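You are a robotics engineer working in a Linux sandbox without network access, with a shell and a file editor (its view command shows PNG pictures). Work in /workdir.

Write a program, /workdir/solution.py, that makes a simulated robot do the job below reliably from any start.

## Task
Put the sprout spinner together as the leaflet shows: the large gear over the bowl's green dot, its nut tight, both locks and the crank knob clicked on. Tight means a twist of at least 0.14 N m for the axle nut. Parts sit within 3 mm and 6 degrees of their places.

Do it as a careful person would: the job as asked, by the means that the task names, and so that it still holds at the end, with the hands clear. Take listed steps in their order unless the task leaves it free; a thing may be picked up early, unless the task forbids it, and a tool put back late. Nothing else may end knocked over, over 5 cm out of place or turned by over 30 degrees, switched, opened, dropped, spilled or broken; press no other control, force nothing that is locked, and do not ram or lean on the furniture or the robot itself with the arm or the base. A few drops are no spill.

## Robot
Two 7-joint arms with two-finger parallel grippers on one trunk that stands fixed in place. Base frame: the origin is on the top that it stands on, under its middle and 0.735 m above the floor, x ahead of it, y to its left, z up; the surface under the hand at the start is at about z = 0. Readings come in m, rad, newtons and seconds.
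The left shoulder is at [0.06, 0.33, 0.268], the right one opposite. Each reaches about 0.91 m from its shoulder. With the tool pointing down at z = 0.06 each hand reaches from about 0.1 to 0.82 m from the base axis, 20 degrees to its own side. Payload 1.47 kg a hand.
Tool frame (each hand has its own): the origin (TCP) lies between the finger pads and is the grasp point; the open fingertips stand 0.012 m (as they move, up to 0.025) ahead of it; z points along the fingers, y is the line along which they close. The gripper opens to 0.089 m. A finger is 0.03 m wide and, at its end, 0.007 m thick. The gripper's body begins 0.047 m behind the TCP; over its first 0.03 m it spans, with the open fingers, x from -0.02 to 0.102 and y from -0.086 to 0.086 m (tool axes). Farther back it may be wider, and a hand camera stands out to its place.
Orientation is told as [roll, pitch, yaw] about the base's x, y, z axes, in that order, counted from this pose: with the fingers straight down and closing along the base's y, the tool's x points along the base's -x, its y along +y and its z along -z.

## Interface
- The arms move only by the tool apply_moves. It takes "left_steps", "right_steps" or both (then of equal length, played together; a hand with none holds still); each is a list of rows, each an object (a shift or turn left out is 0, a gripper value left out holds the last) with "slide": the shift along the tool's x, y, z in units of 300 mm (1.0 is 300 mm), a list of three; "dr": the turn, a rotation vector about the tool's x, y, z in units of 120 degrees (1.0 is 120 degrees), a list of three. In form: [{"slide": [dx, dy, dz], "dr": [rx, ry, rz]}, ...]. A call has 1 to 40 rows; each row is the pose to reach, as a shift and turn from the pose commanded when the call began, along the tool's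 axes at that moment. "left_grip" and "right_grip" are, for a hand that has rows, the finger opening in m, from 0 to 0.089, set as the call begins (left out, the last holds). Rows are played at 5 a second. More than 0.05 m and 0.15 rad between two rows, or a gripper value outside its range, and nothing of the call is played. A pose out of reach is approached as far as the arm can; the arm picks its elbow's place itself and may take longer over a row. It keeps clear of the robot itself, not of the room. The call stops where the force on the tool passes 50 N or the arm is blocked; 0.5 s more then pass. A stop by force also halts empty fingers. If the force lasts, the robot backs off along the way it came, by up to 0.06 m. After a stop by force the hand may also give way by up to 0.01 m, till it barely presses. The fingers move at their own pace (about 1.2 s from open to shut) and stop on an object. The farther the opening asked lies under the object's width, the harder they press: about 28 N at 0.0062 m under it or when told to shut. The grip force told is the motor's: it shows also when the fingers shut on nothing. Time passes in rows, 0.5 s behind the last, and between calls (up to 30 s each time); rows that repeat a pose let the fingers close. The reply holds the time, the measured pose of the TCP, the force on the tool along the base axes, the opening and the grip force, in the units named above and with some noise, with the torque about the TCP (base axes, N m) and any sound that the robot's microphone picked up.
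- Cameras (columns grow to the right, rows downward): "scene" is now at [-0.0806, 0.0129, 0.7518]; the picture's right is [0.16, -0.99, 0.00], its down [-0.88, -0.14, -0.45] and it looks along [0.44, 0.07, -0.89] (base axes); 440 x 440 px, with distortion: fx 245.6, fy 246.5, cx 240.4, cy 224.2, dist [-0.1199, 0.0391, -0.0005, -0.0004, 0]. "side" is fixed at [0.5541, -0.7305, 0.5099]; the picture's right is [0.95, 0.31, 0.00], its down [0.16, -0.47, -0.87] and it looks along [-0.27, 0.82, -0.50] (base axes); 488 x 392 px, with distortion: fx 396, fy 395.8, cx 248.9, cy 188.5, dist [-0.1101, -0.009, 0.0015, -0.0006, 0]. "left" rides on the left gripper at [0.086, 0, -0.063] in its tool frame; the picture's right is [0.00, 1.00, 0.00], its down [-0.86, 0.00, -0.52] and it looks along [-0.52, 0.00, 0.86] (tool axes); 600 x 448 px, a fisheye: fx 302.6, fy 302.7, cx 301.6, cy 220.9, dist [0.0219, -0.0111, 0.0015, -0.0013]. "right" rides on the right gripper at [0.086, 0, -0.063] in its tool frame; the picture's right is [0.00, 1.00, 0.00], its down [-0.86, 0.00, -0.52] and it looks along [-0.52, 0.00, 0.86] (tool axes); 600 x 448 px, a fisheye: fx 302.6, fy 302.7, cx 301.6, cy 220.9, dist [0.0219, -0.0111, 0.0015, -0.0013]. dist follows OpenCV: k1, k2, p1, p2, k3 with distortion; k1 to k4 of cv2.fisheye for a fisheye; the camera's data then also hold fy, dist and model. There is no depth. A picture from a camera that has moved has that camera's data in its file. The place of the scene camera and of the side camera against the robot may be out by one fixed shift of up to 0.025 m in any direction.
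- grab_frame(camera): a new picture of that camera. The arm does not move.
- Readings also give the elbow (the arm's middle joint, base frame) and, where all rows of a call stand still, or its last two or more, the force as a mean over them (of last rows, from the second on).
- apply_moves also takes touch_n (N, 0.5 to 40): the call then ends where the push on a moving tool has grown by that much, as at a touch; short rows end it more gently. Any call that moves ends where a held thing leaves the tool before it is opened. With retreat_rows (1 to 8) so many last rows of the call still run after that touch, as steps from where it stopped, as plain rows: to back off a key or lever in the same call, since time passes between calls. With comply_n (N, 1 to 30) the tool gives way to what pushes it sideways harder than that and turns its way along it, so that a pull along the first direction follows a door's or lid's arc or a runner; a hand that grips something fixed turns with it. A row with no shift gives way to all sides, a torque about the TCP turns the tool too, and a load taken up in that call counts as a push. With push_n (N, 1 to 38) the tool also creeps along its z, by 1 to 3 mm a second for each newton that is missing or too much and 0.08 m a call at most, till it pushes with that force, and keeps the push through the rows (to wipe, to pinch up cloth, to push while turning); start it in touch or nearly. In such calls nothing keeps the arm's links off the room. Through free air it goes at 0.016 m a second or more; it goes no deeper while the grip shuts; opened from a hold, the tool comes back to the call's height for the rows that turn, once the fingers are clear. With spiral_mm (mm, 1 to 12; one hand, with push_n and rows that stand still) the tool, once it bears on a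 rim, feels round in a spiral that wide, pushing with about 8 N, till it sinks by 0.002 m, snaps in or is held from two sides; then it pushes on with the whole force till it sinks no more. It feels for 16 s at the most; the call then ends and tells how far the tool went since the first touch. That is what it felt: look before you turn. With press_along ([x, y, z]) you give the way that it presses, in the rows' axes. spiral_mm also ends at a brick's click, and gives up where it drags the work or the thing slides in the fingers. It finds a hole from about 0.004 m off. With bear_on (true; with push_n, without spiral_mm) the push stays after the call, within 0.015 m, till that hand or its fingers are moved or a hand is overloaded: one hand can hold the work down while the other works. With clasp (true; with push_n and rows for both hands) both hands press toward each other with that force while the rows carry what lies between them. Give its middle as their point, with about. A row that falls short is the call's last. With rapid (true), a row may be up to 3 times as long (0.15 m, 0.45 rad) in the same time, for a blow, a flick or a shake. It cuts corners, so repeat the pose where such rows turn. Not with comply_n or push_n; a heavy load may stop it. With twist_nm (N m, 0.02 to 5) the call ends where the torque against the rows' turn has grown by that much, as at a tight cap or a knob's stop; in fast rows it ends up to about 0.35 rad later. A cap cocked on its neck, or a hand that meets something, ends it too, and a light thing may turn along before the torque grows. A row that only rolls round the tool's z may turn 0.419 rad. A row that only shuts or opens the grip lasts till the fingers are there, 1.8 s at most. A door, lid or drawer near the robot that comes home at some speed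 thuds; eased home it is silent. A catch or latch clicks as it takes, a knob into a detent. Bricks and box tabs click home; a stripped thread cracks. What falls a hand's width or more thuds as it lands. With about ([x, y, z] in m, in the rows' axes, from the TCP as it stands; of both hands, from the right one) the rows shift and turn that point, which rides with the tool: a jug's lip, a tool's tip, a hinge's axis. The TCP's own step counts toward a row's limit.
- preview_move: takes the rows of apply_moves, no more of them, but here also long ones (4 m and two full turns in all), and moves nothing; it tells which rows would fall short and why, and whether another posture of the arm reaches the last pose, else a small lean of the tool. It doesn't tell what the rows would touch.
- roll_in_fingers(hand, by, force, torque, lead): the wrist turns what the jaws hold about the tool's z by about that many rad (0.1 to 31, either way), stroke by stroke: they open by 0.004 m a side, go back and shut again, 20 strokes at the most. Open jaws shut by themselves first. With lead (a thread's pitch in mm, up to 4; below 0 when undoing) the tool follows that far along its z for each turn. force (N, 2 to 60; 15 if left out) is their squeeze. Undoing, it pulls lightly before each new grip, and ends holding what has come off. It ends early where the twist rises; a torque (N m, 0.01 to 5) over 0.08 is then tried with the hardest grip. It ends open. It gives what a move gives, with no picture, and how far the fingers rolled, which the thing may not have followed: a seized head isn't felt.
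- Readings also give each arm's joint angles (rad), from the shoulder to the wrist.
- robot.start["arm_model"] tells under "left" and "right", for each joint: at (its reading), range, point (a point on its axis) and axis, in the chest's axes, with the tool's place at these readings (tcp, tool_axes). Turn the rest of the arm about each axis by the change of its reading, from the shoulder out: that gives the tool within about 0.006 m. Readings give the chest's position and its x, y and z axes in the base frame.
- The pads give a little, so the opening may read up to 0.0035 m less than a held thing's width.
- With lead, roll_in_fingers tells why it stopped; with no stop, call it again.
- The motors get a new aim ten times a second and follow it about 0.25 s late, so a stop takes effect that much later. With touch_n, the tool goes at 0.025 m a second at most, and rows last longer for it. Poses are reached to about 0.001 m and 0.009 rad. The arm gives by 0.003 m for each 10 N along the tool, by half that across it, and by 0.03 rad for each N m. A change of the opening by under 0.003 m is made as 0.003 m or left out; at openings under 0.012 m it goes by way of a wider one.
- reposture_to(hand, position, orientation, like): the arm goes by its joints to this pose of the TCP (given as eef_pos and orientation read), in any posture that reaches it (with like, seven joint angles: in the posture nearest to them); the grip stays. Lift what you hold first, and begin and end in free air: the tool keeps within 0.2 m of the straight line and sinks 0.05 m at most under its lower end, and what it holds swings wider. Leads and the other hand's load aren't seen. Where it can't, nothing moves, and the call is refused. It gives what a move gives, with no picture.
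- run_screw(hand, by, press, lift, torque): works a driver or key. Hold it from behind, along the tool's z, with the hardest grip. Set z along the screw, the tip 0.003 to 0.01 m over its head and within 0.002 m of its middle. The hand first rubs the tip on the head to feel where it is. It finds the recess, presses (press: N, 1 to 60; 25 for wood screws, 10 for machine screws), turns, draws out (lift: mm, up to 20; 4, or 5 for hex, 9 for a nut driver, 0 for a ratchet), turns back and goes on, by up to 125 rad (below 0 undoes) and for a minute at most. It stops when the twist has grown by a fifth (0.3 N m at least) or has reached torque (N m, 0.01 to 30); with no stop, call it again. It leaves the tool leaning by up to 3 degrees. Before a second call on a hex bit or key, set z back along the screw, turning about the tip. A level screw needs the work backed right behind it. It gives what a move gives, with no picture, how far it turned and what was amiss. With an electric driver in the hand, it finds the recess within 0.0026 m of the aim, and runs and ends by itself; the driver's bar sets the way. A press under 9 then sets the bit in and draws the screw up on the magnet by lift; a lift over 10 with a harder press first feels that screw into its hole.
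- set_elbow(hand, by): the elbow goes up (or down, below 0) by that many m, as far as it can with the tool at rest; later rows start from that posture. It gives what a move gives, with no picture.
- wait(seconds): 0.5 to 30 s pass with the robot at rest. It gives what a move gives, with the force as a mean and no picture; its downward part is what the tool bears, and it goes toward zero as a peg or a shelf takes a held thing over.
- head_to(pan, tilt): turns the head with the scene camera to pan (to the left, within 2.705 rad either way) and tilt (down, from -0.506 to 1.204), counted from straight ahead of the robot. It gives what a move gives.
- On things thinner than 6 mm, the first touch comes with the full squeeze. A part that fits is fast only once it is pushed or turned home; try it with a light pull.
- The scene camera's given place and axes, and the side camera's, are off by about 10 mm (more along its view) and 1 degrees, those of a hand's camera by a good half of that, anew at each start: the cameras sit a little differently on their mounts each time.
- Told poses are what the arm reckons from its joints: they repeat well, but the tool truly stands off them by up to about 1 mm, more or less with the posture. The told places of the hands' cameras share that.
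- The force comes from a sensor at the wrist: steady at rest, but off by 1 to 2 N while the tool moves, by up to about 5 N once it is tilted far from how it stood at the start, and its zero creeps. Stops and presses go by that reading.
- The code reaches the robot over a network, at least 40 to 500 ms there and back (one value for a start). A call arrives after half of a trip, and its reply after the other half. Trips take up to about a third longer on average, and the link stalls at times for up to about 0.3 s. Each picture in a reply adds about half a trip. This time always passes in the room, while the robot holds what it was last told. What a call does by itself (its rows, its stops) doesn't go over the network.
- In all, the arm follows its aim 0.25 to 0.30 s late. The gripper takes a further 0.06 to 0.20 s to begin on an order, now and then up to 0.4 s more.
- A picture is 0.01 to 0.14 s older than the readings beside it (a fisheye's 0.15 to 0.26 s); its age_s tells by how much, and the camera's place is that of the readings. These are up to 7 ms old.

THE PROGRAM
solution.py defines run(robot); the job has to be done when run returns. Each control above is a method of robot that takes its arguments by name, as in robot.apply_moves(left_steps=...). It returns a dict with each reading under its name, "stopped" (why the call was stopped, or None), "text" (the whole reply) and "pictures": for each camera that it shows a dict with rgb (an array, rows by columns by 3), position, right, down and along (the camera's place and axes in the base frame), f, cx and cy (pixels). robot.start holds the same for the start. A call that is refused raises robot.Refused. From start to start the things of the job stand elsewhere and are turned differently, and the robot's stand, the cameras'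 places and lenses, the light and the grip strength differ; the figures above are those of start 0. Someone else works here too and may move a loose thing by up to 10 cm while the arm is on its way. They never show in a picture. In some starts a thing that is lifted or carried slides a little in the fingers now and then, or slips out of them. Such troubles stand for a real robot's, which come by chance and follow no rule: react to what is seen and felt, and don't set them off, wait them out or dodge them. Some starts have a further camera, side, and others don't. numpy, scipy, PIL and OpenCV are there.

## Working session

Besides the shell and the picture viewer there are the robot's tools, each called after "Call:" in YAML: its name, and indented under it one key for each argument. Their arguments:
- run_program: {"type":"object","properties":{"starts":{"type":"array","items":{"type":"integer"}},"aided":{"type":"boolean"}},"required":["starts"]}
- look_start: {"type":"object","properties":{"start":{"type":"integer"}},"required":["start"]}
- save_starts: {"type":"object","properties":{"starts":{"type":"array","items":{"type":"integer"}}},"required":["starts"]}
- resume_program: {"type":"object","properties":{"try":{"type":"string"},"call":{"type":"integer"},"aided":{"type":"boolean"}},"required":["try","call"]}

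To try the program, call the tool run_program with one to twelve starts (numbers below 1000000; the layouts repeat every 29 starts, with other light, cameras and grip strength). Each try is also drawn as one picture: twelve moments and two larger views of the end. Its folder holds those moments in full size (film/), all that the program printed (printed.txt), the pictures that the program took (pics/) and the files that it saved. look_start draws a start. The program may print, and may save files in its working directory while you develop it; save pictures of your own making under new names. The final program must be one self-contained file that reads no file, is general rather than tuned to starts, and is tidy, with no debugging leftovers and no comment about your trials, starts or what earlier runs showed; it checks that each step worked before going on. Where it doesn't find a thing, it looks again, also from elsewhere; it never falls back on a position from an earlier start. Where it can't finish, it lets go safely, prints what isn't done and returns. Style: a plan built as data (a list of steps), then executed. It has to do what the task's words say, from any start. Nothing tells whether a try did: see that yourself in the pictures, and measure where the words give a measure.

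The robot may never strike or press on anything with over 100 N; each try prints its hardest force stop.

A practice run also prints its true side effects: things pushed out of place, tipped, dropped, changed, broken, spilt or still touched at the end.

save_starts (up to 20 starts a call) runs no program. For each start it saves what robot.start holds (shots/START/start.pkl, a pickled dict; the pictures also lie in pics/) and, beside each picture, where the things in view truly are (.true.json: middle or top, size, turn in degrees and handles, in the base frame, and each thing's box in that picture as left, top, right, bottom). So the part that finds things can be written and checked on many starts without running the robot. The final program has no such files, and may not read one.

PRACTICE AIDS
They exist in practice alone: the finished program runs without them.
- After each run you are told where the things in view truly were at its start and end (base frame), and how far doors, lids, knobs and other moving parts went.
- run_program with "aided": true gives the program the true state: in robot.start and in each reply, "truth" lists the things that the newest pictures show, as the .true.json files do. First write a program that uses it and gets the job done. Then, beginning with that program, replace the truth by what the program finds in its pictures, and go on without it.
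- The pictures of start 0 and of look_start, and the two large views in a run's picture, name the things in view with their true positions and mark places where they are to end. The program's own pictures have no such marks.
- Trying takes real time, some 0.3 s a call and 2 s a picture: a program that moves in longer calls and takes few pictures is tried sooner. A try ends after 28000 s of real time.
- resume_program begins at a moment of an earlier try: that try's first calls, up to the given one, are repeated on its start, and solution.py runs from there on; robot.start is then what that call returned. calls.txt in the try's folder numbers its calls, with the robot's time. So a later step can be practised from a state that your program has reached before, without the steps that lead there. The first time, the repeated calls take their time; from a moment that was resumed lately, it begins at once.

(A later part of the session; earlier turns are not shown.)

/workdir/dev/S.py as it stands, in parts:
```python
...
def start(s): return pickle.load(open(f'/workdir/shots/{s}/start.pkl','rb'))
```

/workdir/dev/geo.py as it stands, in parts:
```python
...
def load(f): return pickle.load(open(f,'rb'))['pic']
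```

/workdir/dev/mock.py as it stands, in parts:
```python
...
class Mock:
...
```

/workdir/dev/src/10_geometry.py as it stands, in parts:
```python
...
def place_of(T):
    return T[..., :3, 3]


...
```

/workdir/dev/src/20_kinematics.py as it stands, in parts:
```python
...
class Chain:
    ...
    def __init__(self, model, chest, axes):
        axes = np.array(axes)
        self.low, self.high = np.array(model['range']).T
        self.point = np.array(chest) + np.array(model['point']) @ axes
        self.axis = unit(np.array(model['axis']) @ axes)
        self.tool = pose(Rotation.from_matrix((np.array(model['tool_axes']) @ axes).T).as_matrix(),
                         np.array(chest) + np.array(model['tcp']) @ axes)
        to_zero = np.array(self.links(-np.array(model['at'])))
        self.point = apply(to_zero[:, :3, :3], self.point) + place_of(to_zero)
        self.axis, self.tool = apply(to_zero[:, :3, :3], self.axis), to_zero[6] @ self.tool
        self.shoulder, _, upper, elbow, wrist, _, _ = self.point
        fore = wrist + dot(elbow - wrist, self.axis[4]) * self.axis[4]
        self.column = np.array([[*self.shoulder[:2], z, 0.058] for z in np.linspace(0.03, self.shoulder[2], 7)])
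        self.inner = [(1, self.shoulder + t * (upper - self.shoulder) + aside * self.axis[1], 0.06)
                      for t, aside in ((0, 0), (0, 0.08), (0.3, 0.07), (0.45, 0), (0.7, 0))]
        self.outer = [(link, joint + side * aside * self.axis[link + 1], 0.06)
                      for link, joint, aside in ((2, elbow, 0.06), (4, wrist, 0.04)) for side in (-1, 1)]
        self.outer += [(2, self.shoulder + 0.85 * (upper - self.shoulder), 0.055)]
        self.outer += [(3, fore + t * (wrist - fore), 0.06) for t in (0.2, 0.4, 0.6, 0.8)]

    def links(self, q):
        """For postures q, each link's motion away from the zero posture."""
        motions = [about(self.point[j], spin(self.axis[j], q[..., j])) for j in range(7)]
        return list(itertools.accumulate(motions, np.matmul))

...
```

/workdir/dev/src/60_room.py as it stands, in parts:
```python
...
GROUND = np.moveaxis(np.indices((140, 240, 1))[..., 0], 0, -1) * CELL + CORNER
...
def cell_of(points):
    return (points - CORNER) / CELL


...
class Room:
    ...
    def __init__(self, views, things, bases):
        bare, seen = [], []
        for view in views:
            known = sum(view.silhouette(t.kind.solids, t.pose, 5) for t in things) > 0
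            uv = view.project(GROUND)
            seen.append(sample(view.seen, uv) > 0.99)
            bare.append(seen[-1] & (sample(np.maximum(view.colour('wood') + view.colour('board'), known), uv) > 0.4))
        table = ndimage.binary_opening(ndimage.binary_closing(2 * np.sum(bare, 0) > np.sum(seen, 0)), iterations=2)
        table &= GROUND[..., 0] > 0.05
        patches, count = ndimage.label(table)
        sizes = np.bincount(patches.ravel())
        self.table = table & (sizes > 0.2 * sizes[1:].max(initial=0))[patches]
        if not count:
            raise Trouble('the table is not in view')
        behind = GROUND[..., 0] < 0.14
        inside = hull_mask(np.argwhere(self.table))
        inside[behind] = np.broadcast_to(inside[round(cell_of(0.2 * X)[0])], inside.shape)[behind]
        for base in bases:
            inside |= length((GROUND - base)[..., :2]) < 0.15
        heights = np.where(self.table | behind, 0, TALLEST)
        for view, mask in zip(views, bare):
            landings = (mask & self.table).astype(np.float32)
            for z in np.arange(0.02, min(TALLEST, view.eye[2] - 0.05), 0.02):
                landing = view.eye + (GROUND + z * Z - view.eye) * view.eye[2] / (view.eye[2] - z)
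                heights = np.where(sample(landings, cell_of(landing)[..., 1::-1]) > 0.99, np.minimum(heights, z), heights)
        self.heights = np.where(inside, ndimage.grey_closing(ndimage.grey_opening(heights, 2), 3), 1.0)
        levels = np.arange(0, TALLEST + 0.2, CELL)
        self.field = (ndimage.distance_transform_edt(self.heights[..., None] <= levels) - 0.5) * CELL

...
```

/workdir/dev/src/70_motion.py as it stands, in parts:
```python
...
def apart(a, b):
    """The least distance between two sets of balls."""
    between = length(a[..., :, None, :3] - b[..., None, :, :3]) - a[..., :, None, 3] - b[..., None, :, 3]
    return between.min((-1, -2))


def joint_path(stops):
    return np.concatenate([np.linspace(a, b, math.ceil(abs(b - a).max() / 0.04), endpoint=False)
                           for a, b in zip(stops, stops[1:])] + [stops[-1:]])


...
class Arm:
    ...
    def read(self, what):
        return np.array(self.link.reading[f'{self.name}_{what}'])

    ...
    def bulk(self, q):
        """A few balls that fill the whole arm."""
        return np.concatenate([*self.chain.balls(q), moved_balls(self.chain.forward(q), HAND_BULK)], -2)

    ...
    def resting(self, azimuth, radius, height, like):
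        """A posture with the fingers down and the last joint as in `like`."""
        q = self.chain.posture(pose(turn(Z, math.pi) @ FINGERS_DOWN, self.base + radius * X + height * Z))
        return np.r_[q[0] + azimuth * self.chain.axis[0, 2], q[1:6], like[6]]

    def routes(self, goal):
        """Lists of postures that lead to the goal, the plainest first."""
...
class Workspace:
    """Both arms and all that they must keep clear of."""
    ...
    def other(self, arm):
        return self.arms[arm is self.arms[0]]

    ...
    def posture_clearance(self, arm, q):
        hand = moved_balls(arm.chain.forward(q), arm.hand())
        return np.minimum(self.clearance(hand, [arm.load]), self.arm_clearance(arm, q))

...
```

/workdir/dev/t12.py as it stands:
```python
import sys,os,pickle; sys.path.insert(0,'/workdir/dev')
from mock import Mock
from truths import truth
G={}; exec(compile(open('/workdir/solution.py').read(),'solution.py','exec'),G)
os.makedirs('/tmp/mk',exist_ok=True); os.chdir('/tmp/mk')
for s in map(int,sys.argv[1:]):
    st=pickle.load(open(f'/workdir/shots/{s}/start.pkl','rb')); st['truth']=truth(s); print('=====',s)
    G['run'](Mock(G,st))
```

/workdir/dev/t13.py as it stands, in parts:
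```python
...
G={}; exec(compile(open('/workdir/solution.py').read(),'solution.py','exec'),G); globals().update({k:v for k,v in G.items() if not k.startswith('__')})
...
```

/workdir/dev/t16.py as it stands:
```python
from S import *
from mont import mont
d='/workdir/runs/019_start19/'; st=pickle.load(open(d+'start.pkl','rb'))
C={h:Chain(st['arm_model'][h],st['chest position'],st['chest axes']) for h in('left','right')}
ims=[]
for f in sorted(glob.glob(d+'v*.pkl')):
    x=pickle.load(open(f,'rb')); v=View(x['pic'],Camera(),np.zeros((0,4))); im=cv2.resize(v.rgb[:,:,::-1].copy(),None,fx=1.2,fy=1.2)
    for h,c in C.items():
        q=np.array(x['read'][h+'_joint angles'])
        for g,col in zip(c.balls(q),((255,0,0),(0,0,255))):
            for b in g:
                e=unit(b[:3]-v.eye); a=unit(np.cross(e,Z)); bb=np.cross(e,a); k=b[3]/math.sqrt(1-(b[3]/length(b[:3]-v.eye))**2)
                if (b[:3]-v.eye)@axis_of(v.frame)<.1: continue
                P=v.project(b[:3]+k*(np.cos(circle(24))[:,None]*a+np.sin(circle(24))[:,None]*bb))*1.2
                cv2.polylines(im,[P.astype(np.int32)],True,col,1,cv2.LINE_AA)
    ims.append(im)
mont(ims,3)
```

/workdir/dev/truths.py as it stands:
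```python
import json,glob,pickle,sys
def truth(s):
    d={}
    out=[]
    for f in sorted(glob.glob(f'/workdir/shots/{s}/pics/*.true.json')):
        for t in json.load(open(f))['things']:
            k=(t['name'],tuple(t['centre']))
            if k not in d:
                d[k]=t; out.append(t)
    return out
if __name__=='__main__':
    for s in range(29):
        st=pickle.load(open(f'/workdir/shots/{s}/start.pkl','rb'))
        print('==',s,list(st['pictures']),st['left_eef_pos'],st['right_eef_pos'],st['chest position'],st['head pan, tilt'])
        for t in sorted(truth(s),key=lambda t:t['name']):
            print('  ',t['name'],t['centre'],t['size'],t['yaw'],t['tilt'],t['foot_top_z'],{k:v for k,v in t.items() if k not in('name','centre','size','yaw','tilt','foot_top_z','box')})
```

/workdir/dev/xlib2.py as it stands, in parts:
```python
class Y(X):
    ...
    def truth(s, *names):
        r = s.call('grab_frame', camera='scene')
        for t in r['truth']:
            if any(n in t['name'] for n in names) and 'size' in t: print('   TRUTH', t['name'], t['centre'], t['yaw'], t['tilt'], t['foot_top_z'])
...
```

View /workdir/view/m.png

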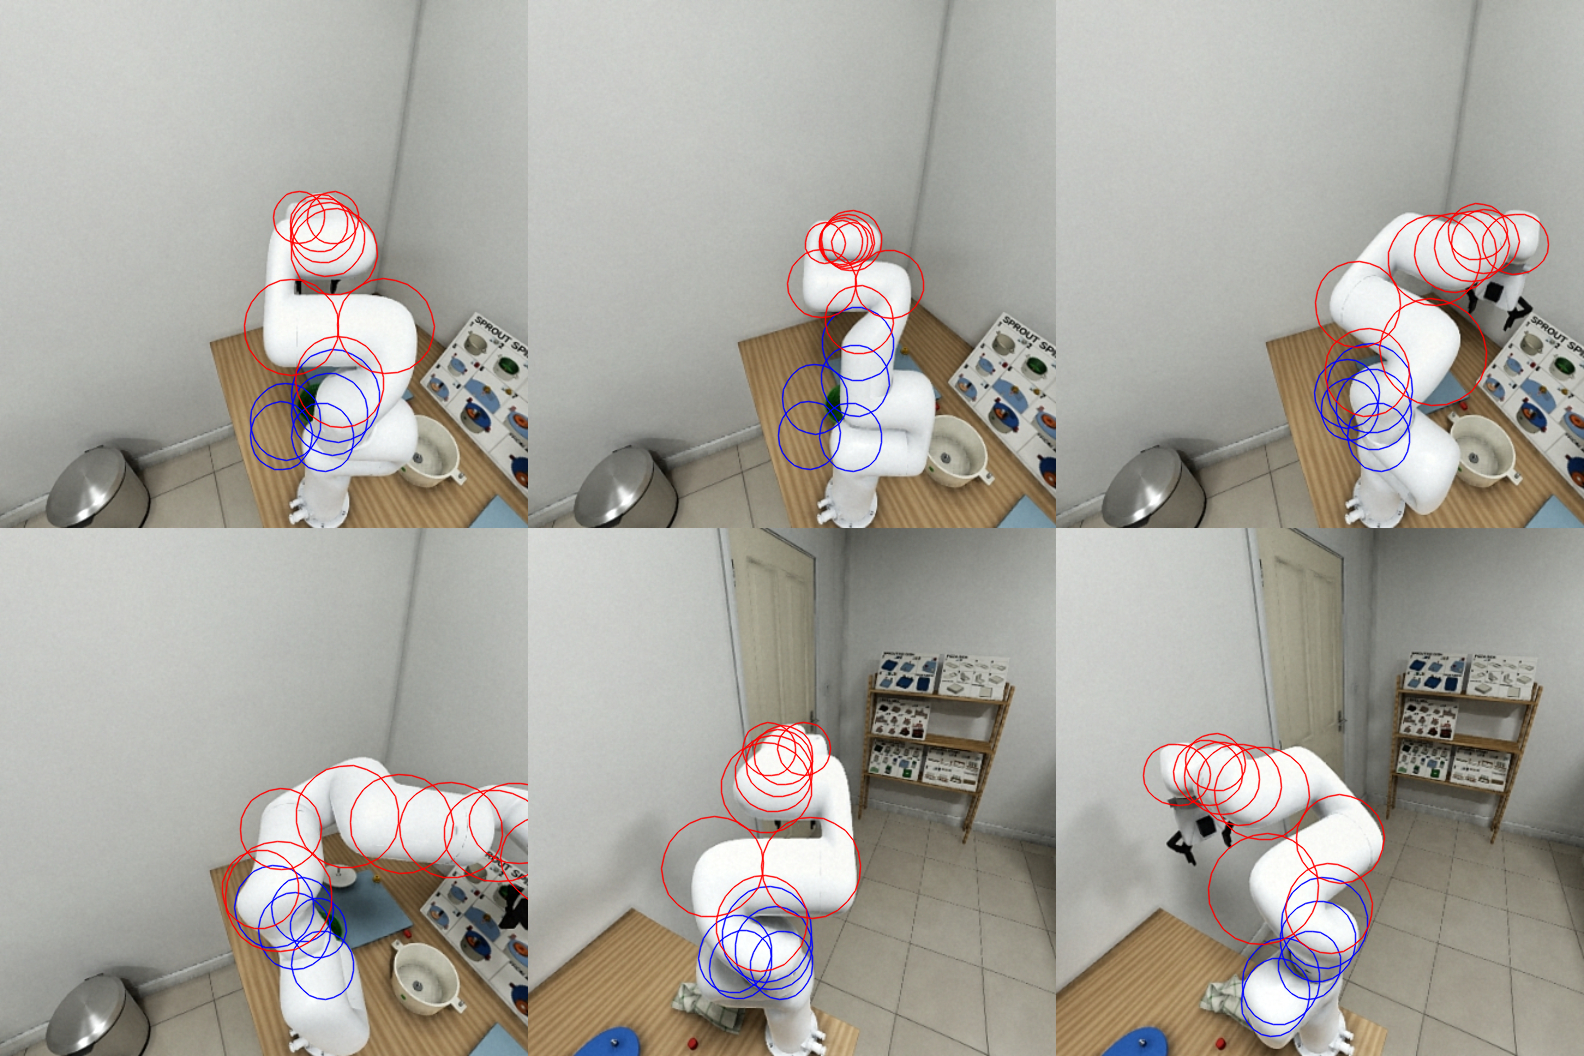

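```bash
cd /workdir/dev; python3 - <<'E'
p='src/20_kinematics.py'; s=open(p).read()
a=s.index("        self.inner = ["); b=s.index("    def links(")
s=s[:a]+"""        out = self.axis[1] * np.sign(self.axis[1] @ self.shoulder)
        self.inner = [(1, self.shoulder + t * (upper - self.shoulder) - aside * out, 0.06)
                      for t, aside in ((0, 0), (0, 0.07), (0.3, 0.06), (0.45, 0), (0.7, 0))]
        self.outer = [(2, elbow + aside * out, 0.05) for aside in (-0.052, 0, 0.052)]
        self.outer += [(2, self.shoulder + 0.85 * (upper - self.shoulder) - 0.02 * out, 0.055)]
        self.outer += [(3, (elbow + fore) / 2 + 0.15 * (wrist - fore) + 0.065 * out, 0.04)]
        self.outer += [(3, fore + t * (wrist - fore) + aside * out, 0.055)
                       for t, aside in ((0.3, 0.035), (0.35, 0), (0.6, 0), (0.8, 0))]
        self.outer += [(4, wrist + aside * out, 0.05) for aside in (-0.02, 0.04)]

"""+s[b:]
open(p,'w').write(s)
p='src/60_room.py'; s=open(p).read()
s=s.replace("""        inside[behind] = np.broadcast_to(inside[round(cell_of(0.2 * X)[0])], inside.shape)[behind]
""","""        beside = inside[abs(GROUND[:, 0, 0] - 0.25) < 0.1].any(0)
        inside = np.where(GROUND[..., 0] < 0.35, beside, inside)
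""")
open(p,'w').write(s)
E
python3 t16.py; cd ..;  python3 dev/build.py dev/rec.py dev/c1.py; cat > dev/t17.py <<'E'
from t13 import *
m0=Workspace.make_way
def make_way(w,idle,swept):
    ok=m0(w,idle,swept)
    if not ok:
        wk=w.other(idle); print('  make_way failed',idle.name,idle.q.round(2),place_of(idle.tool),place_of(wk.tool),apart(idle.bulk(idle.q),wk.bulk(wk.q)))
        q=idle.resting(0,.3,.36,idle.q)
        for st in list(idle.routes(q))[:3]:
            p=joint_path(st); print('    ',apart(idle.bulk(p),wk.bulk(wk.q))[:12], w.posture_clearance(idle,p)[:12])
        sys.exit()
    return ok
Workspace.make_way=make_way
s=int(sys.argv[1]); st=pickle.load(open(f'/workdir/shots/{s}/start.pkl','rb')); st['truth']=truth(s); G['run'](Mock(G,st))
E
python3 dev/t17.py 25
```

```text
1050 lines
```

View /workdir/view/m.png

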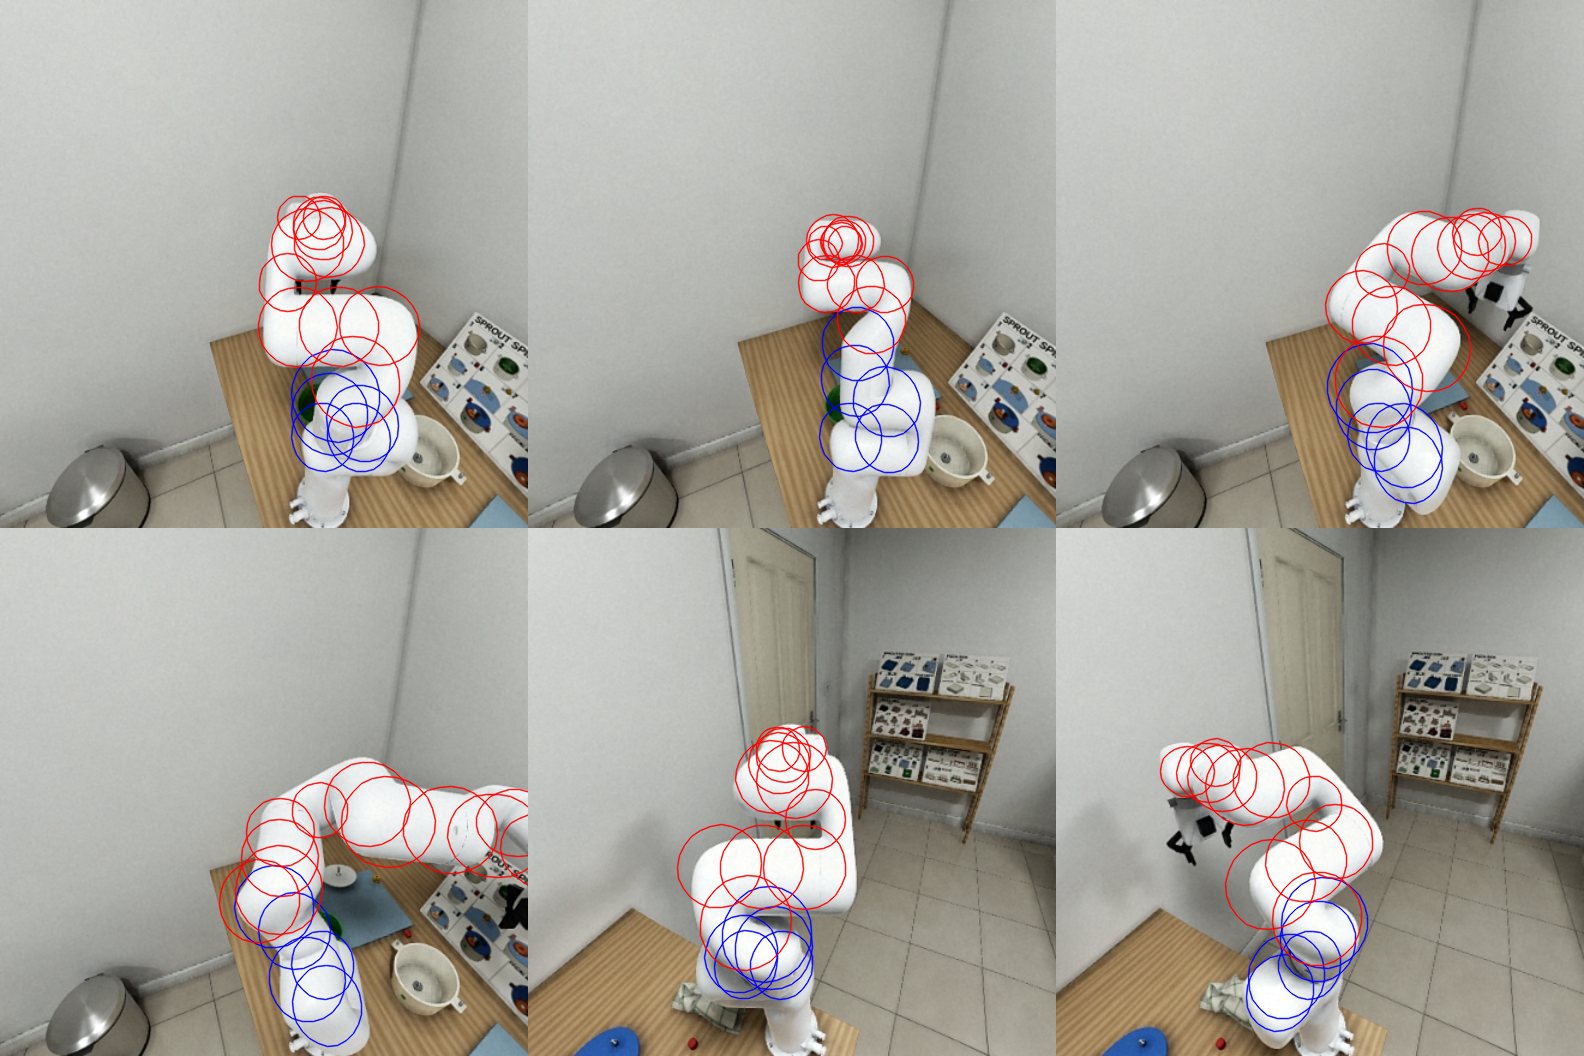

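```bash
cd /workdir; (python3 dev/t12.py $(seq 0 14) > /tmp/mk1.txt 2>&1 &  python3 dev/t12.py $(seq 15 28) > /tmp/mk2.txt 2>&1; wait); cat /tmp/mk1.txt /tmp/mk2.txt | uniq -c | tr '\n' ';' | sed 's/  */ /g; s/1 =====/|/g'
```

```text
 | 0; | 1; | 2; 1 the left arm has no free way; | 3; 1 NO VIEW small gear 0.149 0.209 0; | 4; | 5; | 6; | 7; | 8; | 9; | 10; | 11; | 12; | 13; | 14; | 15; | 16; | 17; | 18; | 19; | 20; | 21; | 22; | 23; | 24; | 25; | 26; | 27; | 28;
```

Call:
run_program:
  starts: [0,3,4,5,7,9,11,12,16,17,22,23]
  aided: true

```text
start 0: the program ran to its end; ended at 156 s after 133 calls; force stops 0; side effects: none; picture: runs/020_start0/film.png
truly, at the start (base frame, m): spinner bowl middle [0.293, 0.073, 0.052], turned -105.0 degrees; spinner basket middle [0.29, 0.355, 0.04], turned 76.0 degrees; drive disc middle [0.438, 0.525, 0.033], turned -84.0 degrees; spinner lid middle [0.385, -0.193, 0.024], turned -92.0 degrees; small gear middle [0.304, 0.23, 0.01], turned 129.0 degrees; large gear middle [0.198, -0.144, 0.021], turned -102.0 degrees; lid lock middle [0.165, 0.459, 0.01], turned -115.0 degrees; lid lock middle [0.212, -0.284, 0.02], turned 116.0 degrees; axle nut middle [0.326, -0.377, 0.013], turned -43.0 degrees; black crank knob middle [0.208, -0.236, 0.02], turned -7.0 degrees; spinner parts board middle [0.34, 0.4, 0.005], turned -90.0 degrees; sprout spinner leaflet middle [0.615, 0.069, 0.133], turned -91.0 degrees; spinner parts board middle [0.325, -0.211, 0.005], turned -92.0 degrees
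truly, at the end (base frame, m): spinner bowl middle [0.293, 0.073, 0.052], turned -105.0 degrees; spinner basket middle [0.29, 0.355, 0.04], turned 76.0 degrees; drive disc middle [0.438, 0.525, 0.033], turned -84.0 degrees; spinner lid middle [0.385, -0.193, 0.024], turned -92.0 degrees; small gear middle [0.304, 0.23, 0.01], turned 129.0 degrees; large gear middle [0.198, -0.144, 0.021], turned -102.0 degrees; lid lock middle [0.165, 0.459, 0.01], turned -115.0 degrees; lid lock middle [0.212, -0.284, 0.02], turned 116.0 degrees; axle nut middle [0.326, -0.377, 0.013], turned -43.0 degrees; black crank knob middle [0.208, -0.236, 0.02], turned -7.0 degrees; spinner parts board middle [0.325, -0.211, 0.005], turned -92.0 degrees; spinner parts board middle [0.34, 0.4, 0.005], turned -90.0 degrees; napkin middle [0.281, -0.494, 0.022], its own corners [[0.389, -0.496, 0.006], [0.291, -0.458, 0.001], [0.171, -0.468, 0.001], [0.261, -0.552, 0.001]], 16% lying open; sprout spinner leaflet middle [0.615, 0.069, 0.133], turned -91.0 degrees

start 3: the program ran to its end; ended at 183 s after 127 calls; force stops 0; side effects: none; picture: runs/020_start3/film.png
truly, at the start (base frame, m): spinner bowl middle [0.348, -0.209, 0.052], turned -74.0 degrees; spinner basket middle [0.197, 0.078, 0.04], turned 69.0 degrees; drive disc middle [0.378, 0.291, 0.032], turned -101.0 degrees; spinner lid middle [0.427, -0.571, 0.024], turned -8.0 degrees; small gear middle [0.149, 0.209, 0.017], turned 42.0 degrees; large gear middle [0.205, -0.404, 0.019], turned 151.0 degrees; lid lock middle [0.485, 0.13, 0.01], turned -48.0 degrees; lid lock middle [0.275, -0.712, 0.01], turned 65.0 degrees; axle nut middle [0.19, -0.296, 0.013], turned -47.0 degrees; black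 crank knob middle [0.19, -0.556, 0.019], turned -41.0 degrees; spinner parts board middle [0.32, 0.137, 0.005], turned -81.0 degrees; sprout spinner leaflet middle [0.61, -0.232, 0.133], turned -87.0 degrees; spinner parts board middle [0.322, -0.544, 0.005], turned -90.0 degrees
truly, at the end (base frame, m): spinner bowl middle [0.348, -0.209, 0.052], turned -74.0 degrees; spinner basket middle [0.197, 0.078, 0.04], turned 69.0 degrees; drive disc middle [0.378, 0.291, 0.032], turned -101.0 degrees; spinner lid middle [0.427, -0.571, 0.024], turned -8.0 degrees; small gear middle [0.149, 0.209, 0.017], turned 42.0 degrees; large gear middle [0.205, -0.404, 0.019], turned 151.0 degrees; lid lock middle [0.485, 0.13, 0.01], turned -48.0 degrees; lid lock middle [0.275, -0.712, 0.01], turned 65.0 degrees; axle nut middle [0.19, -0.296, 0.013], turned -47.0 degrees; black crank knob middle [0.19, -0.556, 0.019], turned -41.0 degrees; spinner parts board middle [0.32, 0.137, 0.005], turned -81.0 degrees; spinner parts board middle [0.322, -0.544, 0.005], turned -90.0 degrees; sprout spinner leaflet middle [0.61, -0.232, 0.133], turned -87.0 degrees
the left arm has no free way
NO VIEW small gear 0.149 0.209 1
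NO VIEW small gear 0.149 0.209 0
reposture_to was refused: it found no way there; nothing moved
NO VIEW axle nut 0.190 -0.296 1

start 4: the program ran to its end; ended at 210 s after 135 calls; force stops 0; side effects: none; picture: runs/020_start4/film.png
truly, at the start (base frame, m): spinner bowl middle [0.294, -0.213, 0.052], turned -86.0 degrees; spinner basket middle [0.22, 0.033, 0.04], turned 180.0 degrees; drive disc middle [0.215, 0.229, 0.03], turned -75.0 degrees; spinner lid middle [0.421, -0.586, 0.024], turned -62.0 degrees; small gear middle [0.444, -0.011, 0.02], turned -109.0 degrees; large gear middle [0.143, -0.463, 0.016], turned -109.0 degrees; lid lock middle [0.368, 0.032, 0.02], turned 28.0 degrees; lid lock middle [0.21, -0.589, 0.02], turned -103.0 degrees; axle nut middle [0.461, -0.328, 0.013], turned -105.0 degrees; black crank knob middle [0.344, -0.412, 0.019], turned -135.0 degrees; spinner parts board middle [0.323, 0.074, 0.005], turned -88.0 degrees; sprout spinner leaflet middle [0.622, -0.194, 0.133], turned -92.0 degrees; spinner parts board middle [0.324, -0.5, 0.005], turned -92.0 degrees
truly, at the end (base frame, m): spinner bowl middle [0.294, -0.213, 0.052], turned -86.0 degrees; spinner basket middle [0.22, 0.033, 0.04], turned 180.0 degrees; drive disc middle [0.215, 0.229, 0.03], turned -75.0 degrees; spinner lid middle [0.421, -0.586, 0.024], turned -62.0 degrees; small gear middle [0.444, -0.011, 0.02], turned -109.0 degrees; large gear middle [0.143, -0.463, 0.016], turned -109.0 degrees; lid lock middle [0.368, 0.032, 0.02], turned 28.0 degrees; lid lock middle [0.21, -0.589, 0.02], turned -103.0 degrees; axle nut middle [0.461, -0.328, 0.013], turned -105.0 degrees; black crank knob middle [0.344, -0.412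, 0.019], turned -135.0 degrees; sprout spinner leaflet middle [0.622, -0.194, 0.133], turned -92.0 degrees; spinner parts board middle [0.324, -0.5, 0.005], turned -92.0 degrees; spinner parts board middle [0.323, 0.074, 0.005], turned -88.0 degrees

start 5: the program ran to its end; ended at 177 s after 136 calls; force stops 0; side effects: none; picture: runs/020_start5/film.png
truly, at the start (base frame, m): spinner bowl middle [0.341, -0.171, 0.052], turned -86.0 degrees; spinner basket middle [0.451, 0.204, 0.04], turned -58.0 degrees; drive disc middle [0.201, 0.233, 0.033], turned -108.0 degrees; spinner lid middle [0.4, -0.5, 0.024], turned -90.0 degrees; small gear middle [0.441, 0.022, 0.02], turned -107.0 degrees; large gear middle [0.162, -0.433, 0.016], turned 152.0 degrees; lid lock middle [0.156, -0.006, 0.01], turned 154.0 degrees; lid lock middle [0.249, -0.699, 0.01], turned -16.0 degrees; axle nut middle [0.442, -0.321, 0.013], turned 69.0 degrees; black crank knob middle [0.318, -0.35, 0.01], turned 167.0 degrees; spinner parts board middle [0.338, 0.116, 0.005], turned -92.0 degrees; sprout spinner leaflet middle [0.617, -0.186, 0.133], turned -91.0 degrees; spinner parts board middle [0.34, -0.52, 0.005], turned -90.0 degrees
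truly, at the end (base frame, m): spinner bowl middle [0.341, -0.171, 0.052], turned -86.0 degrees; spinner basket middle [0.451, 0.204, 0.04], turned -58.0 degrees; drive disc middle [0.201, 0.233, 0.033], turned -108.0 degrees; spinner lid middle [0.4, -0.5, 0.024], turned -90.0 degrees; small gear middle [0.441, 0.022, 0.02], turned -107.0 degrees; large gear middle [0.162, -0.433, 0.016], turned 152.0 degrees; lid lock middle [0.156, -0.006, 0.01], turned 154.0 degrees; lid lock middle [0.249, -0.699, 0.01], turned -16.0 degrees; axle nut middle [0.442, -0.321, 0.013], turned 69.0 degrees; black crank knob middle [0.318, -0.35, 0.01], turned 167.0 degrees; sprout spinner leaflet middle [0.617, -0.186, 0.133], turned -91.0 degrees; spinner parts board middle [0.34, -0.52, 0.005], turned -90.0 degrees; spinner parts board middle [0.338, 0.116, 0.005], turned -92.0 degrees

start 7: the program ran to its end; ended at 167 s after 133 calls; force stops 0; side effects: none; picture: runs/020_start7/film.png
truly, at the start (base frame, m): spinner bowl middle [0.346, -0.099, 0.052], turned -75.0 degrees; spinner basket middle [0.164, 0.156, 0.037], turned 6.0 degrees; drive disc middle [0.451, 0.232, 0.033], turned -12.0 degrees; spinner lid middle [0.45, -0.429, 0.024], turned 8.0 degrees; small gear middle [0.373, 0.056, 0.015], turned 57.0 degrees; large gear middle [0.154, -0.562, 0.018], turned 31.0 degrees; lid lock middle [0.222, 0.257, 0.02], turned 178.0 degrees; lid lock middle [0.224, -0.41, 0.02], turned 174.0 degrees; axle nut middle [0.415, -0.261, 0.013], turned 135.0 degrees; black crank knob middle [0.157, -0.241, 0.01], turned -85.0 degrees; sprout spinner leaflet middle [0.622, -0.081, 0.133], turned -93.0 degrees; spinner parts board middle [0.34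, 0.2, 0.005], turned -90.0 degrees; spinner parts board middle [0.304, -0.45, 0.005], turned -81.0 degrees
truly, at the end (base frame, m): spinner bowl middle [0.346, -0.099, 0.052], turned -75.0 degrees; spinner basket middle [0.164, 0.156, 0.037], turned 6.0 degrees; drive disc middle [0.451, 0.232, 0.033], turned -12.0 degrees; spinner lid middle [0.45, -0.429, 0.024], turned 8.0 degrees; small gear middle [0.373, 0.055, 0.015], turned 57.0 degrees; large gear middle [0.154, -0.562, 0.018], turned 31.0 degrees; lid lock middle [0.267, 0.236, 0.019], turned -107.0 degrees; lid lock middle [0.224, -0.41, 0.02], turned 174.0 degrees; axle nut middle [0.415, -0.261, 0.013], turned 135.0 degrees; black crank knob middle [0.157, -0.241, 0.01], turned -85.0 degrees; spinner parts board middle [0.34, 0.2, 0.005], turned -90.0 degrees; spinner parts board middle [0.304, -0.45, 0.005], turned -81.0 degrees; sprout spinner leaflet middle [0.622, -0.081, 0.133], turned -93.0 degrees

start 9: the program ran to its end; ended at 182 s after 140 calls; force stops 0; side effects: none; picture: runs/020_start9/film.png
truly, at the start (base frame, m): spinner bowl middle [0.293, -0.228, 0.052], turned -94.0 degrees; spinner basket middle [0.297, 0.004, 0.04], turned -55.0 degrees; drive disc middle [0.457, 0.2, 0.033], turned -167.0 degrees; spinner lid middle [0.4, -0.5, 0.024], turned -90.0 degrees; small gear middle [0.157, 0.028, 0.01], turned -23.0 degrees; large gear middle [0.177, -0.398, 0.018], turned -162.0 degrees; lid lock middle [0.222, 0.252, 0.01], turned -117.0 degrees; lid lock middle [0.32, -0.644, 0.02], turned -70.0 degrees; axle nut middle [0.162, -0.496, 0.013], turned -17.0 degrees; black crank knob middle [0.227, -0.632, 0.019], turned 109.0 degrees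; sprout spinner leaflet middle [0.623, -0.218, 0.133], turned -90.0 degrees; spinner parts board middle [0.34, 0.1, 0.005], turned -90.0 degrees; spinner parts board middle [0.34, -0.52, 0.005], turned -90.0 degrees
truly, at the end (base frame, m): spinner bowl middle [0.293, -0.228, 0.052], turned -94.0 degrees; spinner basket middle [0.297, 0.004, 0.04], turned -55.0 degrees; drive disc middle [0.457, 0.2, 0.033], turned -167.0 degrees; spinner lid middle [0.4, -0.5, 0.024], turned -90.0 degrees; small gear middle [0.157, 0.028, 0.01], turned -23.0 degrees; large gear middle [0.177, -0.398, 0.018], turned -162.0 degrees; lid lock middle [0.222, 0.252, 0.01], turned -117.0 degrees; lid lock middle [0.32, -0.644, 0.02], turned -70.0 degrees; axle nut middle [0.162, -0.496, 0.013], turned -17.0 degrees; black crank knob middle [0.227, -0.632, 0.019], turned 109.0 degrees; spinner parts board middle [0.34, -0.52, 0.005], turned -90.0 degrees; spinner parts board middle [0.34, 0.1, 0.005], turned -90.0 degrees; napkin middle [0.282, -0.794, 0.022], its own corners [[0.389, -0.796, 0.006], [0.292, -0.758, 0.001], [0.171, -0.768, 0.001], [0.261, -0.852, 0.001]], 16% lying open
the left arm has no free way

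start 11: the program ran to its end; ended at 139 s after 133 calls; force stops 0; side effects: none; picture: runs/020_start11/film.png
truly, at the start (base frame, m): spinner bowl middle [0.348, 0.083, 0.052], turned -98.0 degrees; spinner basket middle [0.206, 0.47, 0.04], turned 61.0 degrees; drive disc middle [0.499, 0.496, 0.032], turned -100.0 degrees; spinner lid middle [0.381, -0.166, 0.024], turned -90.0 degrees; small gear middle [0.468, 0.264, 0.015], turned 148.0 degrees; large gear middle [0.139, -0.109, 0.016], turned -88.0 degrees; lid lock middle [0.198, 0.234, 0.01], turned 105.0 degrees; lid lock middle [0.203, -0.27, 0.02], turned 111.0 degrees; axle nut middle [0.38, -0.377, 0.013], turned 84.0 degrees; black crank knob middle [0.123, -0.169, 0.01], turned 122.0 degrees; sprout spinner leaflet middle [0.628, 0.066, 0.133], turned -90.0 degrees; spinner parts board middle [0.344, 0.408, 0.005], turned -88.0 degrees; spinner parts board middle [0.32, -0.186, 0.005], turned -90.0 degrees
truly, at the end (base frame, m): spinner bowl middle [0.348, 0.083, 0.052], turned -98.0 degrees; spinner basket middle [0.206, 0.47, 0.04], turned 61.0 degrees; drive disc middle [0.499, 0.496, 0.032], turned -100.0 degrees; spinner lid middle [0.381, -0.166, 0.024], turned -90.0 degrees; small gear middle [0.468, 0.264, 0.015], turned 148.0 degrees; large gear middle [0.139, -0.109, 0.016], turned -88.0 degrees; lid lock middle [0.198, 0.234, 0.01], turned 105.0 degrees; lid lock middle [0.203, -0.27, 0.02], turned 111.0 degrees; axle nut middle [0.38, -0.377, 0.013], turned 84.0 degrees; black crank knob middle [0.123, -0.169, 0.01], turned 122.0 degrees; spinner parts board middle [0.32, -0.186, 0.005], turned -90.0 degrees; spinner parts board middle [0.344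, 0.408, 0.005], turned -88.0 degrees; napkin middle [0.281, -0.494, 0.022], its own corners [[0.389, -0.496, 0.006], [0.291, -0.458, 0.001], [0.171, -0.468, 0.001], [0.26, -0.552, 0.001]], 16% lying open; sprout spinner leaflet middle [0.628, 0.066, 0.133], turned -90.0 degrees

start 12: the program ran to its end; ended at 147 s after 137 calls; force stops 0; side effects: none; picture: runs/020_start12/film.png
truly, at the start (base frame, m): spinner bowl middle [0.291, 0.311, 0.052], turned -90.0 degrees; spinner basket middle [0.186, 0.525, 0.04], turned -147.0 degrees; drive disc middle [0.437, 0.724, 0.033], turned 1.0 degrees; spinner lid middle [0.4, 0.0, 0.024], turned -90.0 degrees; small gear middle [0.181, 0.665, 0.02], turned 135.0 degrees; large gear middle [0.448, 0.154, 0.011], turned 4.0 degrees; lid lock middle [0.321, 0.552, 0.02], turned -31.0 degrees; lid lock middle [0.227, -0.165, 0.009], turned -179.0 degrees; axle nut middle [0.159, 0.09, 0.013], turned 7.0 degrees; black crank knob middle [0.355, -0.138, 0.019], turned 96.0 degrees; spinner parts board middle [0.34, -0.02, 0.005], turned -90.0 degrees; sprout spinner leaflet middle [0.618, 0.314, 0.133], turned -91.0 degrees; spinner parts board middle [0.31, 0.597, 0.005], turned -81.0 degrees
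truly, at the end (base frame, m): spinner bowl middle [0.291, 0.311, 0.052], turned -90.0 degrees; spinner basket middle [0.186, 0.525, 0.04], turned -147.0 degrees; drive disc middle [0.437, 0.724, 0.033], turned 1.0 degrees; spinner lid middle [0.4, 0.0, 0.024], turned -90.0 degrees; small gear middle [0.181, 0.665, 0.02], turned 135.0 degrees; large gear middle [0.448, 0.154, 0.011], turned 4.0 degrees; lid lock middle [0.321, 0.552, 0.02], turned -31.0 degrees; lid lock middle [0.227, -0.165, 0.009], turned -179.0 degrees; axle nut middle [0.159, 0.09, 0.013], turned 7.0 degrees; black crank knob middle [0.31, -0.067, 0.02], turned 45.0 degrees; spinner parts board middle [0.34, -0.02, 0.005], turned -90.0 degrees; sprout spinner leaflet middle [0.618, 0.314, 0.133], turned -91.0 degrees
NO VIEW lid lock 0.227 -0.165 0

start 16: the program ran to its end; ended at 173 s after 122 calls; force stops 0; side effects: none; picture: runs/020_start16/film.png
truly, at the start (base frame, m): spinner bowl middle [0.331, 0.006, 0.052], turned -93.0 degrees; spinner basket middle [0.19, 0.235, 0.04], turned -85.0 degrees; drive disc middle [0.26, 0.407, 0.033], turned -6.0 degrees; spinner lid middle [0.363, -0.279, 0.024], turned -85.0 degrees; small gear middle [0.187, 0.079, 0.01], turned -174.0 degrees; large gear middle [0.129, -0.205, 0.018], turned 86.0 degrees; lid lock middle [0.403, 0.171, 0.009], turned -5.0 degrees; lid lock middle [0.194, -0.354, 0.02], turned 129.0 degrees; axle nut middle [0.365, -0.489, 0.013], turned 109.0 degrees; black crank knob middle [0.228, -0.433, 0.02], turned -56.0 degrees; sprout spinner leaflet middle [0.601, -0.047, 0.133], turned -93.0 degrees; spinner parts board middle [0.305, -0.305, 0.005], turned -85.0 degrees; spinner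 parts board middle [0.334, 0.332, 0.005], turned -93.0 degrees
truly, at the end (base frame, m): spinner bowl middle [0.331, 0.006, 0.052], turned -93.0 degrees; spinner basket middle [0.19, 0.235, 0.04], turned -85.0 degrees; drive disc middle [0.26, 0.407, 0.033], turned -6.0 degrees; spinner lid middle [0.363, -0.279, 0.024], turned -85.0 degrees; small gear middle [0.187, 0.079, 0.01], turned -174.0 degrees; large gear middle [0.129, -0.205, 0.018], turned 86.0 degrees; lid lock middle [0.403, 0.171, 0.009], turned -5.0 degrees; lid lock middle [0.194, -0.354, 0.02], turned 129.0 degrees; axle nut middle [0.365, -0.489, 0.013], turned 109.0 degrees; black crank knob middle [0.228, -0.433, 0.02], turned -56.0 degrees; spinner parts board middle [0.334, 0.332, 0.005], turned -93.0 degrees; spinner parts board middle [0.305, -0.305, 0.005], turned -85.0 degrees
the left arm has no free way
the left arm has no free way
the left arm has no free way
the left arm has no free way
NO VIEW lid lock 0.403 0.171 52
the left arm has no free way
the left arm has no free way
the left arm has no free way
the left arm has no free way
NO VIEW lid lock 0.403 0.171 52
the left arm has no free way
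the left arm has no free way
the left arm has no free way
the left arm has no free way
NO VIEW lid lock 0.403 0.171 43

start 17: the program ran to its end; ended at 147 s after 134 calls; force stops 0; side effects: none; picture: runs/020_start17/film.png
truly, at the start (base frame, m): spinner bowl middle [0.327, -0.202, 0.052], turned -90.0 degrees; spinner basket middle [0.234, 0.085, 0.04], turned 100.0 degrees; drive disc middle [0.33, 0.293, 0.03], turned 161.0 degrees; spinner lid middle [0.442, -0.577, 0.024], turned 72.0 degrees; small gear middle [0.467, -0.084, 0.01], turned 61.0 degrees; large gear middle [0.245, -0.522, 0.021], turned 105.0 degrees; lid lock middle [0.21, -0.081, 0.01], turned -81.0 degrees; lid lock middle [0.181, -0.396, 0.01], turned -26.0 degrees; axle nut middle [0.166, -0.463, 0.013], turned -68.0 degrees; black crank knob middle [0.318, -0.368, 0.014], turned 86.0 degrees; spinner parts board middle [0.333, 0.129, 0.005], turned -85.0 degrees; sprout spinner leaflet middle [0.615, -0.22, 0.133], turned -90.0 degrees; napkin middle [0.282, -0.794, 0.022], its own corners [[0.389, -0.796, 0.006], [0.292, -0.758, 0.001], [0.171, -0.768, 0.001], [0.261, -0.852, 0.001]], 16% lying open
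truly, at the end (base frame, m): spinner bowl middle [0.327, -0.202, 0.052], turned -90.0 degrees; spinner basket middle [0.234, 0.085, 0.04], turned 100.0 degrees; drive disc middle [0.33, 0.293, 0.03], turned 161.0 degrees; spinner lid middle [0.442, -0.577, 0.024], turned 72.0 degrees; small gear middle [0.467, -0.084, 0.01], turned 61.0 degrees; large gear middle [0.245, -0.522, 0.021], turned 105.0 degrees; lid lock middle [0.21, -0.081, 0.01], turned -81.0 degrees; lid lock middle [0.181, -0.396, 0.01], turned -26.0 degrees; axle nut middle [0.166, -0.463, 0.013], turned -68.0 degrees; black crank knob middle [0.318, -0.368, 0.014], turned 86.0 degrees; spinner parts board middle [0.34, -0.52, 0.005], turned -90.0 degrees; spinner parts board middle [0.333, 0.129, 0.005], turned -85.0 degrees; sprout spinner leaflet middle [0.615, -0.22, 0.133], turned -90.0 degrees; napkin middle [0.282, -0.794, 0.022], its own corners [[0.389, -0.796, 0.006], [0.292, -0.758, 0.001], [0.171, -0.768, 0.001], [0.261, -0.852, 0.001]], 16% lying open

start 22: the program ran to its end; ended at 135 s after 131 calls; force stops 0; side effects: none; picture: runs/020_start22/film.png
truly, at the start (base frame, m): spinner bowl middle [0.317, -0.214, 0.052], turned -86.0 degrees; spinner basket middle [0.169, 0.002, 0.04], turned -8.0 degrees; drive disc middle [0.438, 0.206, 0.033], turned -118.0 degrees; spinner lid middle [0.487, -0.548, 0.024], turned 171.0 degrees; small gear middle [0.351, 0.041, 0.02], turned 25.0 degrees; large gear middle [0.256, -0.574, 0.021], turned -47.0 degrees; lid lock middle [0.279, 0.26, 0.012], turned 171.0 degrees; lid lock middle [0.345, -0.352, 0.01], turned -168.0 degrees; axle nut middle [0.171, -0.503, 0.013], turned 67.0 degrees;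 black crank knob middle [0.221, -0.678, 0.02], turned -167.0 degrees; spinner parts board middle [0.311, 0.097, 0.005], turned -96.0 degrees; sprout spinner leaflet middle [0.621, -0.208, 0.133], turned -88.0 degrees; spinner parts board middle [0.339, -0.541, 0.005], turned -87.0 degrees
truly, at the end (base frame, m): spinner bowl middle [0.317, -0.214, 0.052], turned -86.0 degrees; spinner basket middle [0.169, 0.002, 0.04], turned -8.0 degrees; drive disc middle [0.438, 0.206, 0.033], turned -118.0 degrees; spinner lid middle [0.487, -0.548, 0.024], turned 171.0 degrees; small gear middle [0.351, 0.041, 0.02], turned 25.0 degrees; large gear middle [0.256, -0.574, 0.021], turned -47.0 degrees; lid lock middle [0.279, 0.26, 0.012], turned 171.0 degrees; lid lock middle [0.345, -0.352, 0.01], turned -168.0 degrees; axle nut middle [0.171, -0.503, 0.013], turned 67.0 degrees; black crank knob middle [0.221, -0.678, 0.02], turned -167.0 degrees; spinner parts board middle [0.311, 0.097, 0.005], turned -96.0 degrees; spinner parts board middle [0.339, -0.541, 0.005], turned -87.0 degrees; sprout spinner leaflet middle [0.621, -0.208, 0.133], turned -88.0 degrees; napkin middle [0.281, -0.794, 0.022], its own corners [[0.389, -0.796, 0.006], [0.291, -0.758, 0.001], [0.171, -0.768, 0.001], [0.26, -0.852, 0.001]], 16% lying open

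start 23: the program ran to its end; ended at 169 s after 135 calls; force stops 0; side effects: none; picture: runs/020_start23/film.png
truly, at the start (base frame, m): spinner bowl middle [0.318, -0.195, 0.052], turned -89.0 degrees; spinner basket middle [0.148, 0.175, 0.039], turned -48.0 degrees; drive disc middle [0.357, 0.208, 0.033], turned 117.0 degrees; spinner lid middle [0.396, -0.535, 0.024], turned -96.0 degrees; small gear middle [0.352, 0.039, 0.02], turned 24.0 degrees; large gear middle [0.168, -0.393, 0.019], turned -84.0 degrees; lid lock middle [0.43, -0.104, 0.01], turned -123.0 degrees; lid lock middle [0.155, -0.607, 0.009], turned -6.0 degrees; axle nut middle [0.451, -0.27, 0.013], turned -98.0 degrees; black crank knob middle [0.197, -0.503, 0.019], turned 11.0 degrees; spinner parts board middle [0.305, 0.075, 0.005], turned -92.0 degrees; napkin middle [0.282, -0.794, 0.022], its own corners [[0.389, -0.796, 0.006], [0.292, -0.758, 0.001], [0.171, -0.768, 0.001], [0.261, -0.852, 0.001]], 16% lying open; sprout spinner leaflet middle [0.608, -0.205, 0.133], turned -88.0 degrees; spinner parts board middle [0.315, -0.483, 0.005], turned -98.0 degrees
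truly, at the end (base frame, m): spinner bowl middle [0.318, -0.195, 0.052], turned -89.0 degrees; spinner basket middle [0.148, 0.175, 0.039], turned -48.0 degrees; drive disc middle [0.357, 0.208, 0.033], turned 117.0 degrees; spinner lid middle [0.396, -0.535, 0.024], turned -96.0 degrees; small gear middle [0.352, 0.039, 0.02], turned 24.0 degrees; large gear middle [0.168, -0.393, 0.019], turned -84.0 degrees; lid lock middle [0.43, -0.104, 0.01], turned -123.0 degrees; lid lock middle [0.155, -0.607, 0.009], turned -6.0 degrees; axle nut middle [0.451, -0.27, 0.013], turned -98.0 degrees; black crank knob middle [0.197, -0.503, 0.019], turned 11.0 degrees; sprout spinner leaflet middle [0.608, -0.205, 0.133], turned -88.0 degrees; spinner parts board middle [0.305, 0.075, 0.005], turned -92.0 degrees; spinner parts board middle [0.315, -0.483, 0.005], turned -98.0 degrees
the left arm was stopped on its way: stopped (left hand): the arm was blocked (forearm on something outside); the commanded pose is now the measured one
the left arm was stopped on its way: stopped (left hand): the arm was blocked (forearm on something outside); the commanded pose is now the measured one
the left arm was stopped on its way: stopped (left hand): the arm was blocked; the commanded pose is now the measured one
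the left arm was stopped on its way: stopped (left hand): the arm was blocked (forearm on something outside); the commanded pose is now the measured one
the left arm was stopped on its way: stopped (left hand): the arm was blocked (forearm on something outside); the commanded pose is now the measured one
NO VIEW spinner basket 0.148 0.175 4
```

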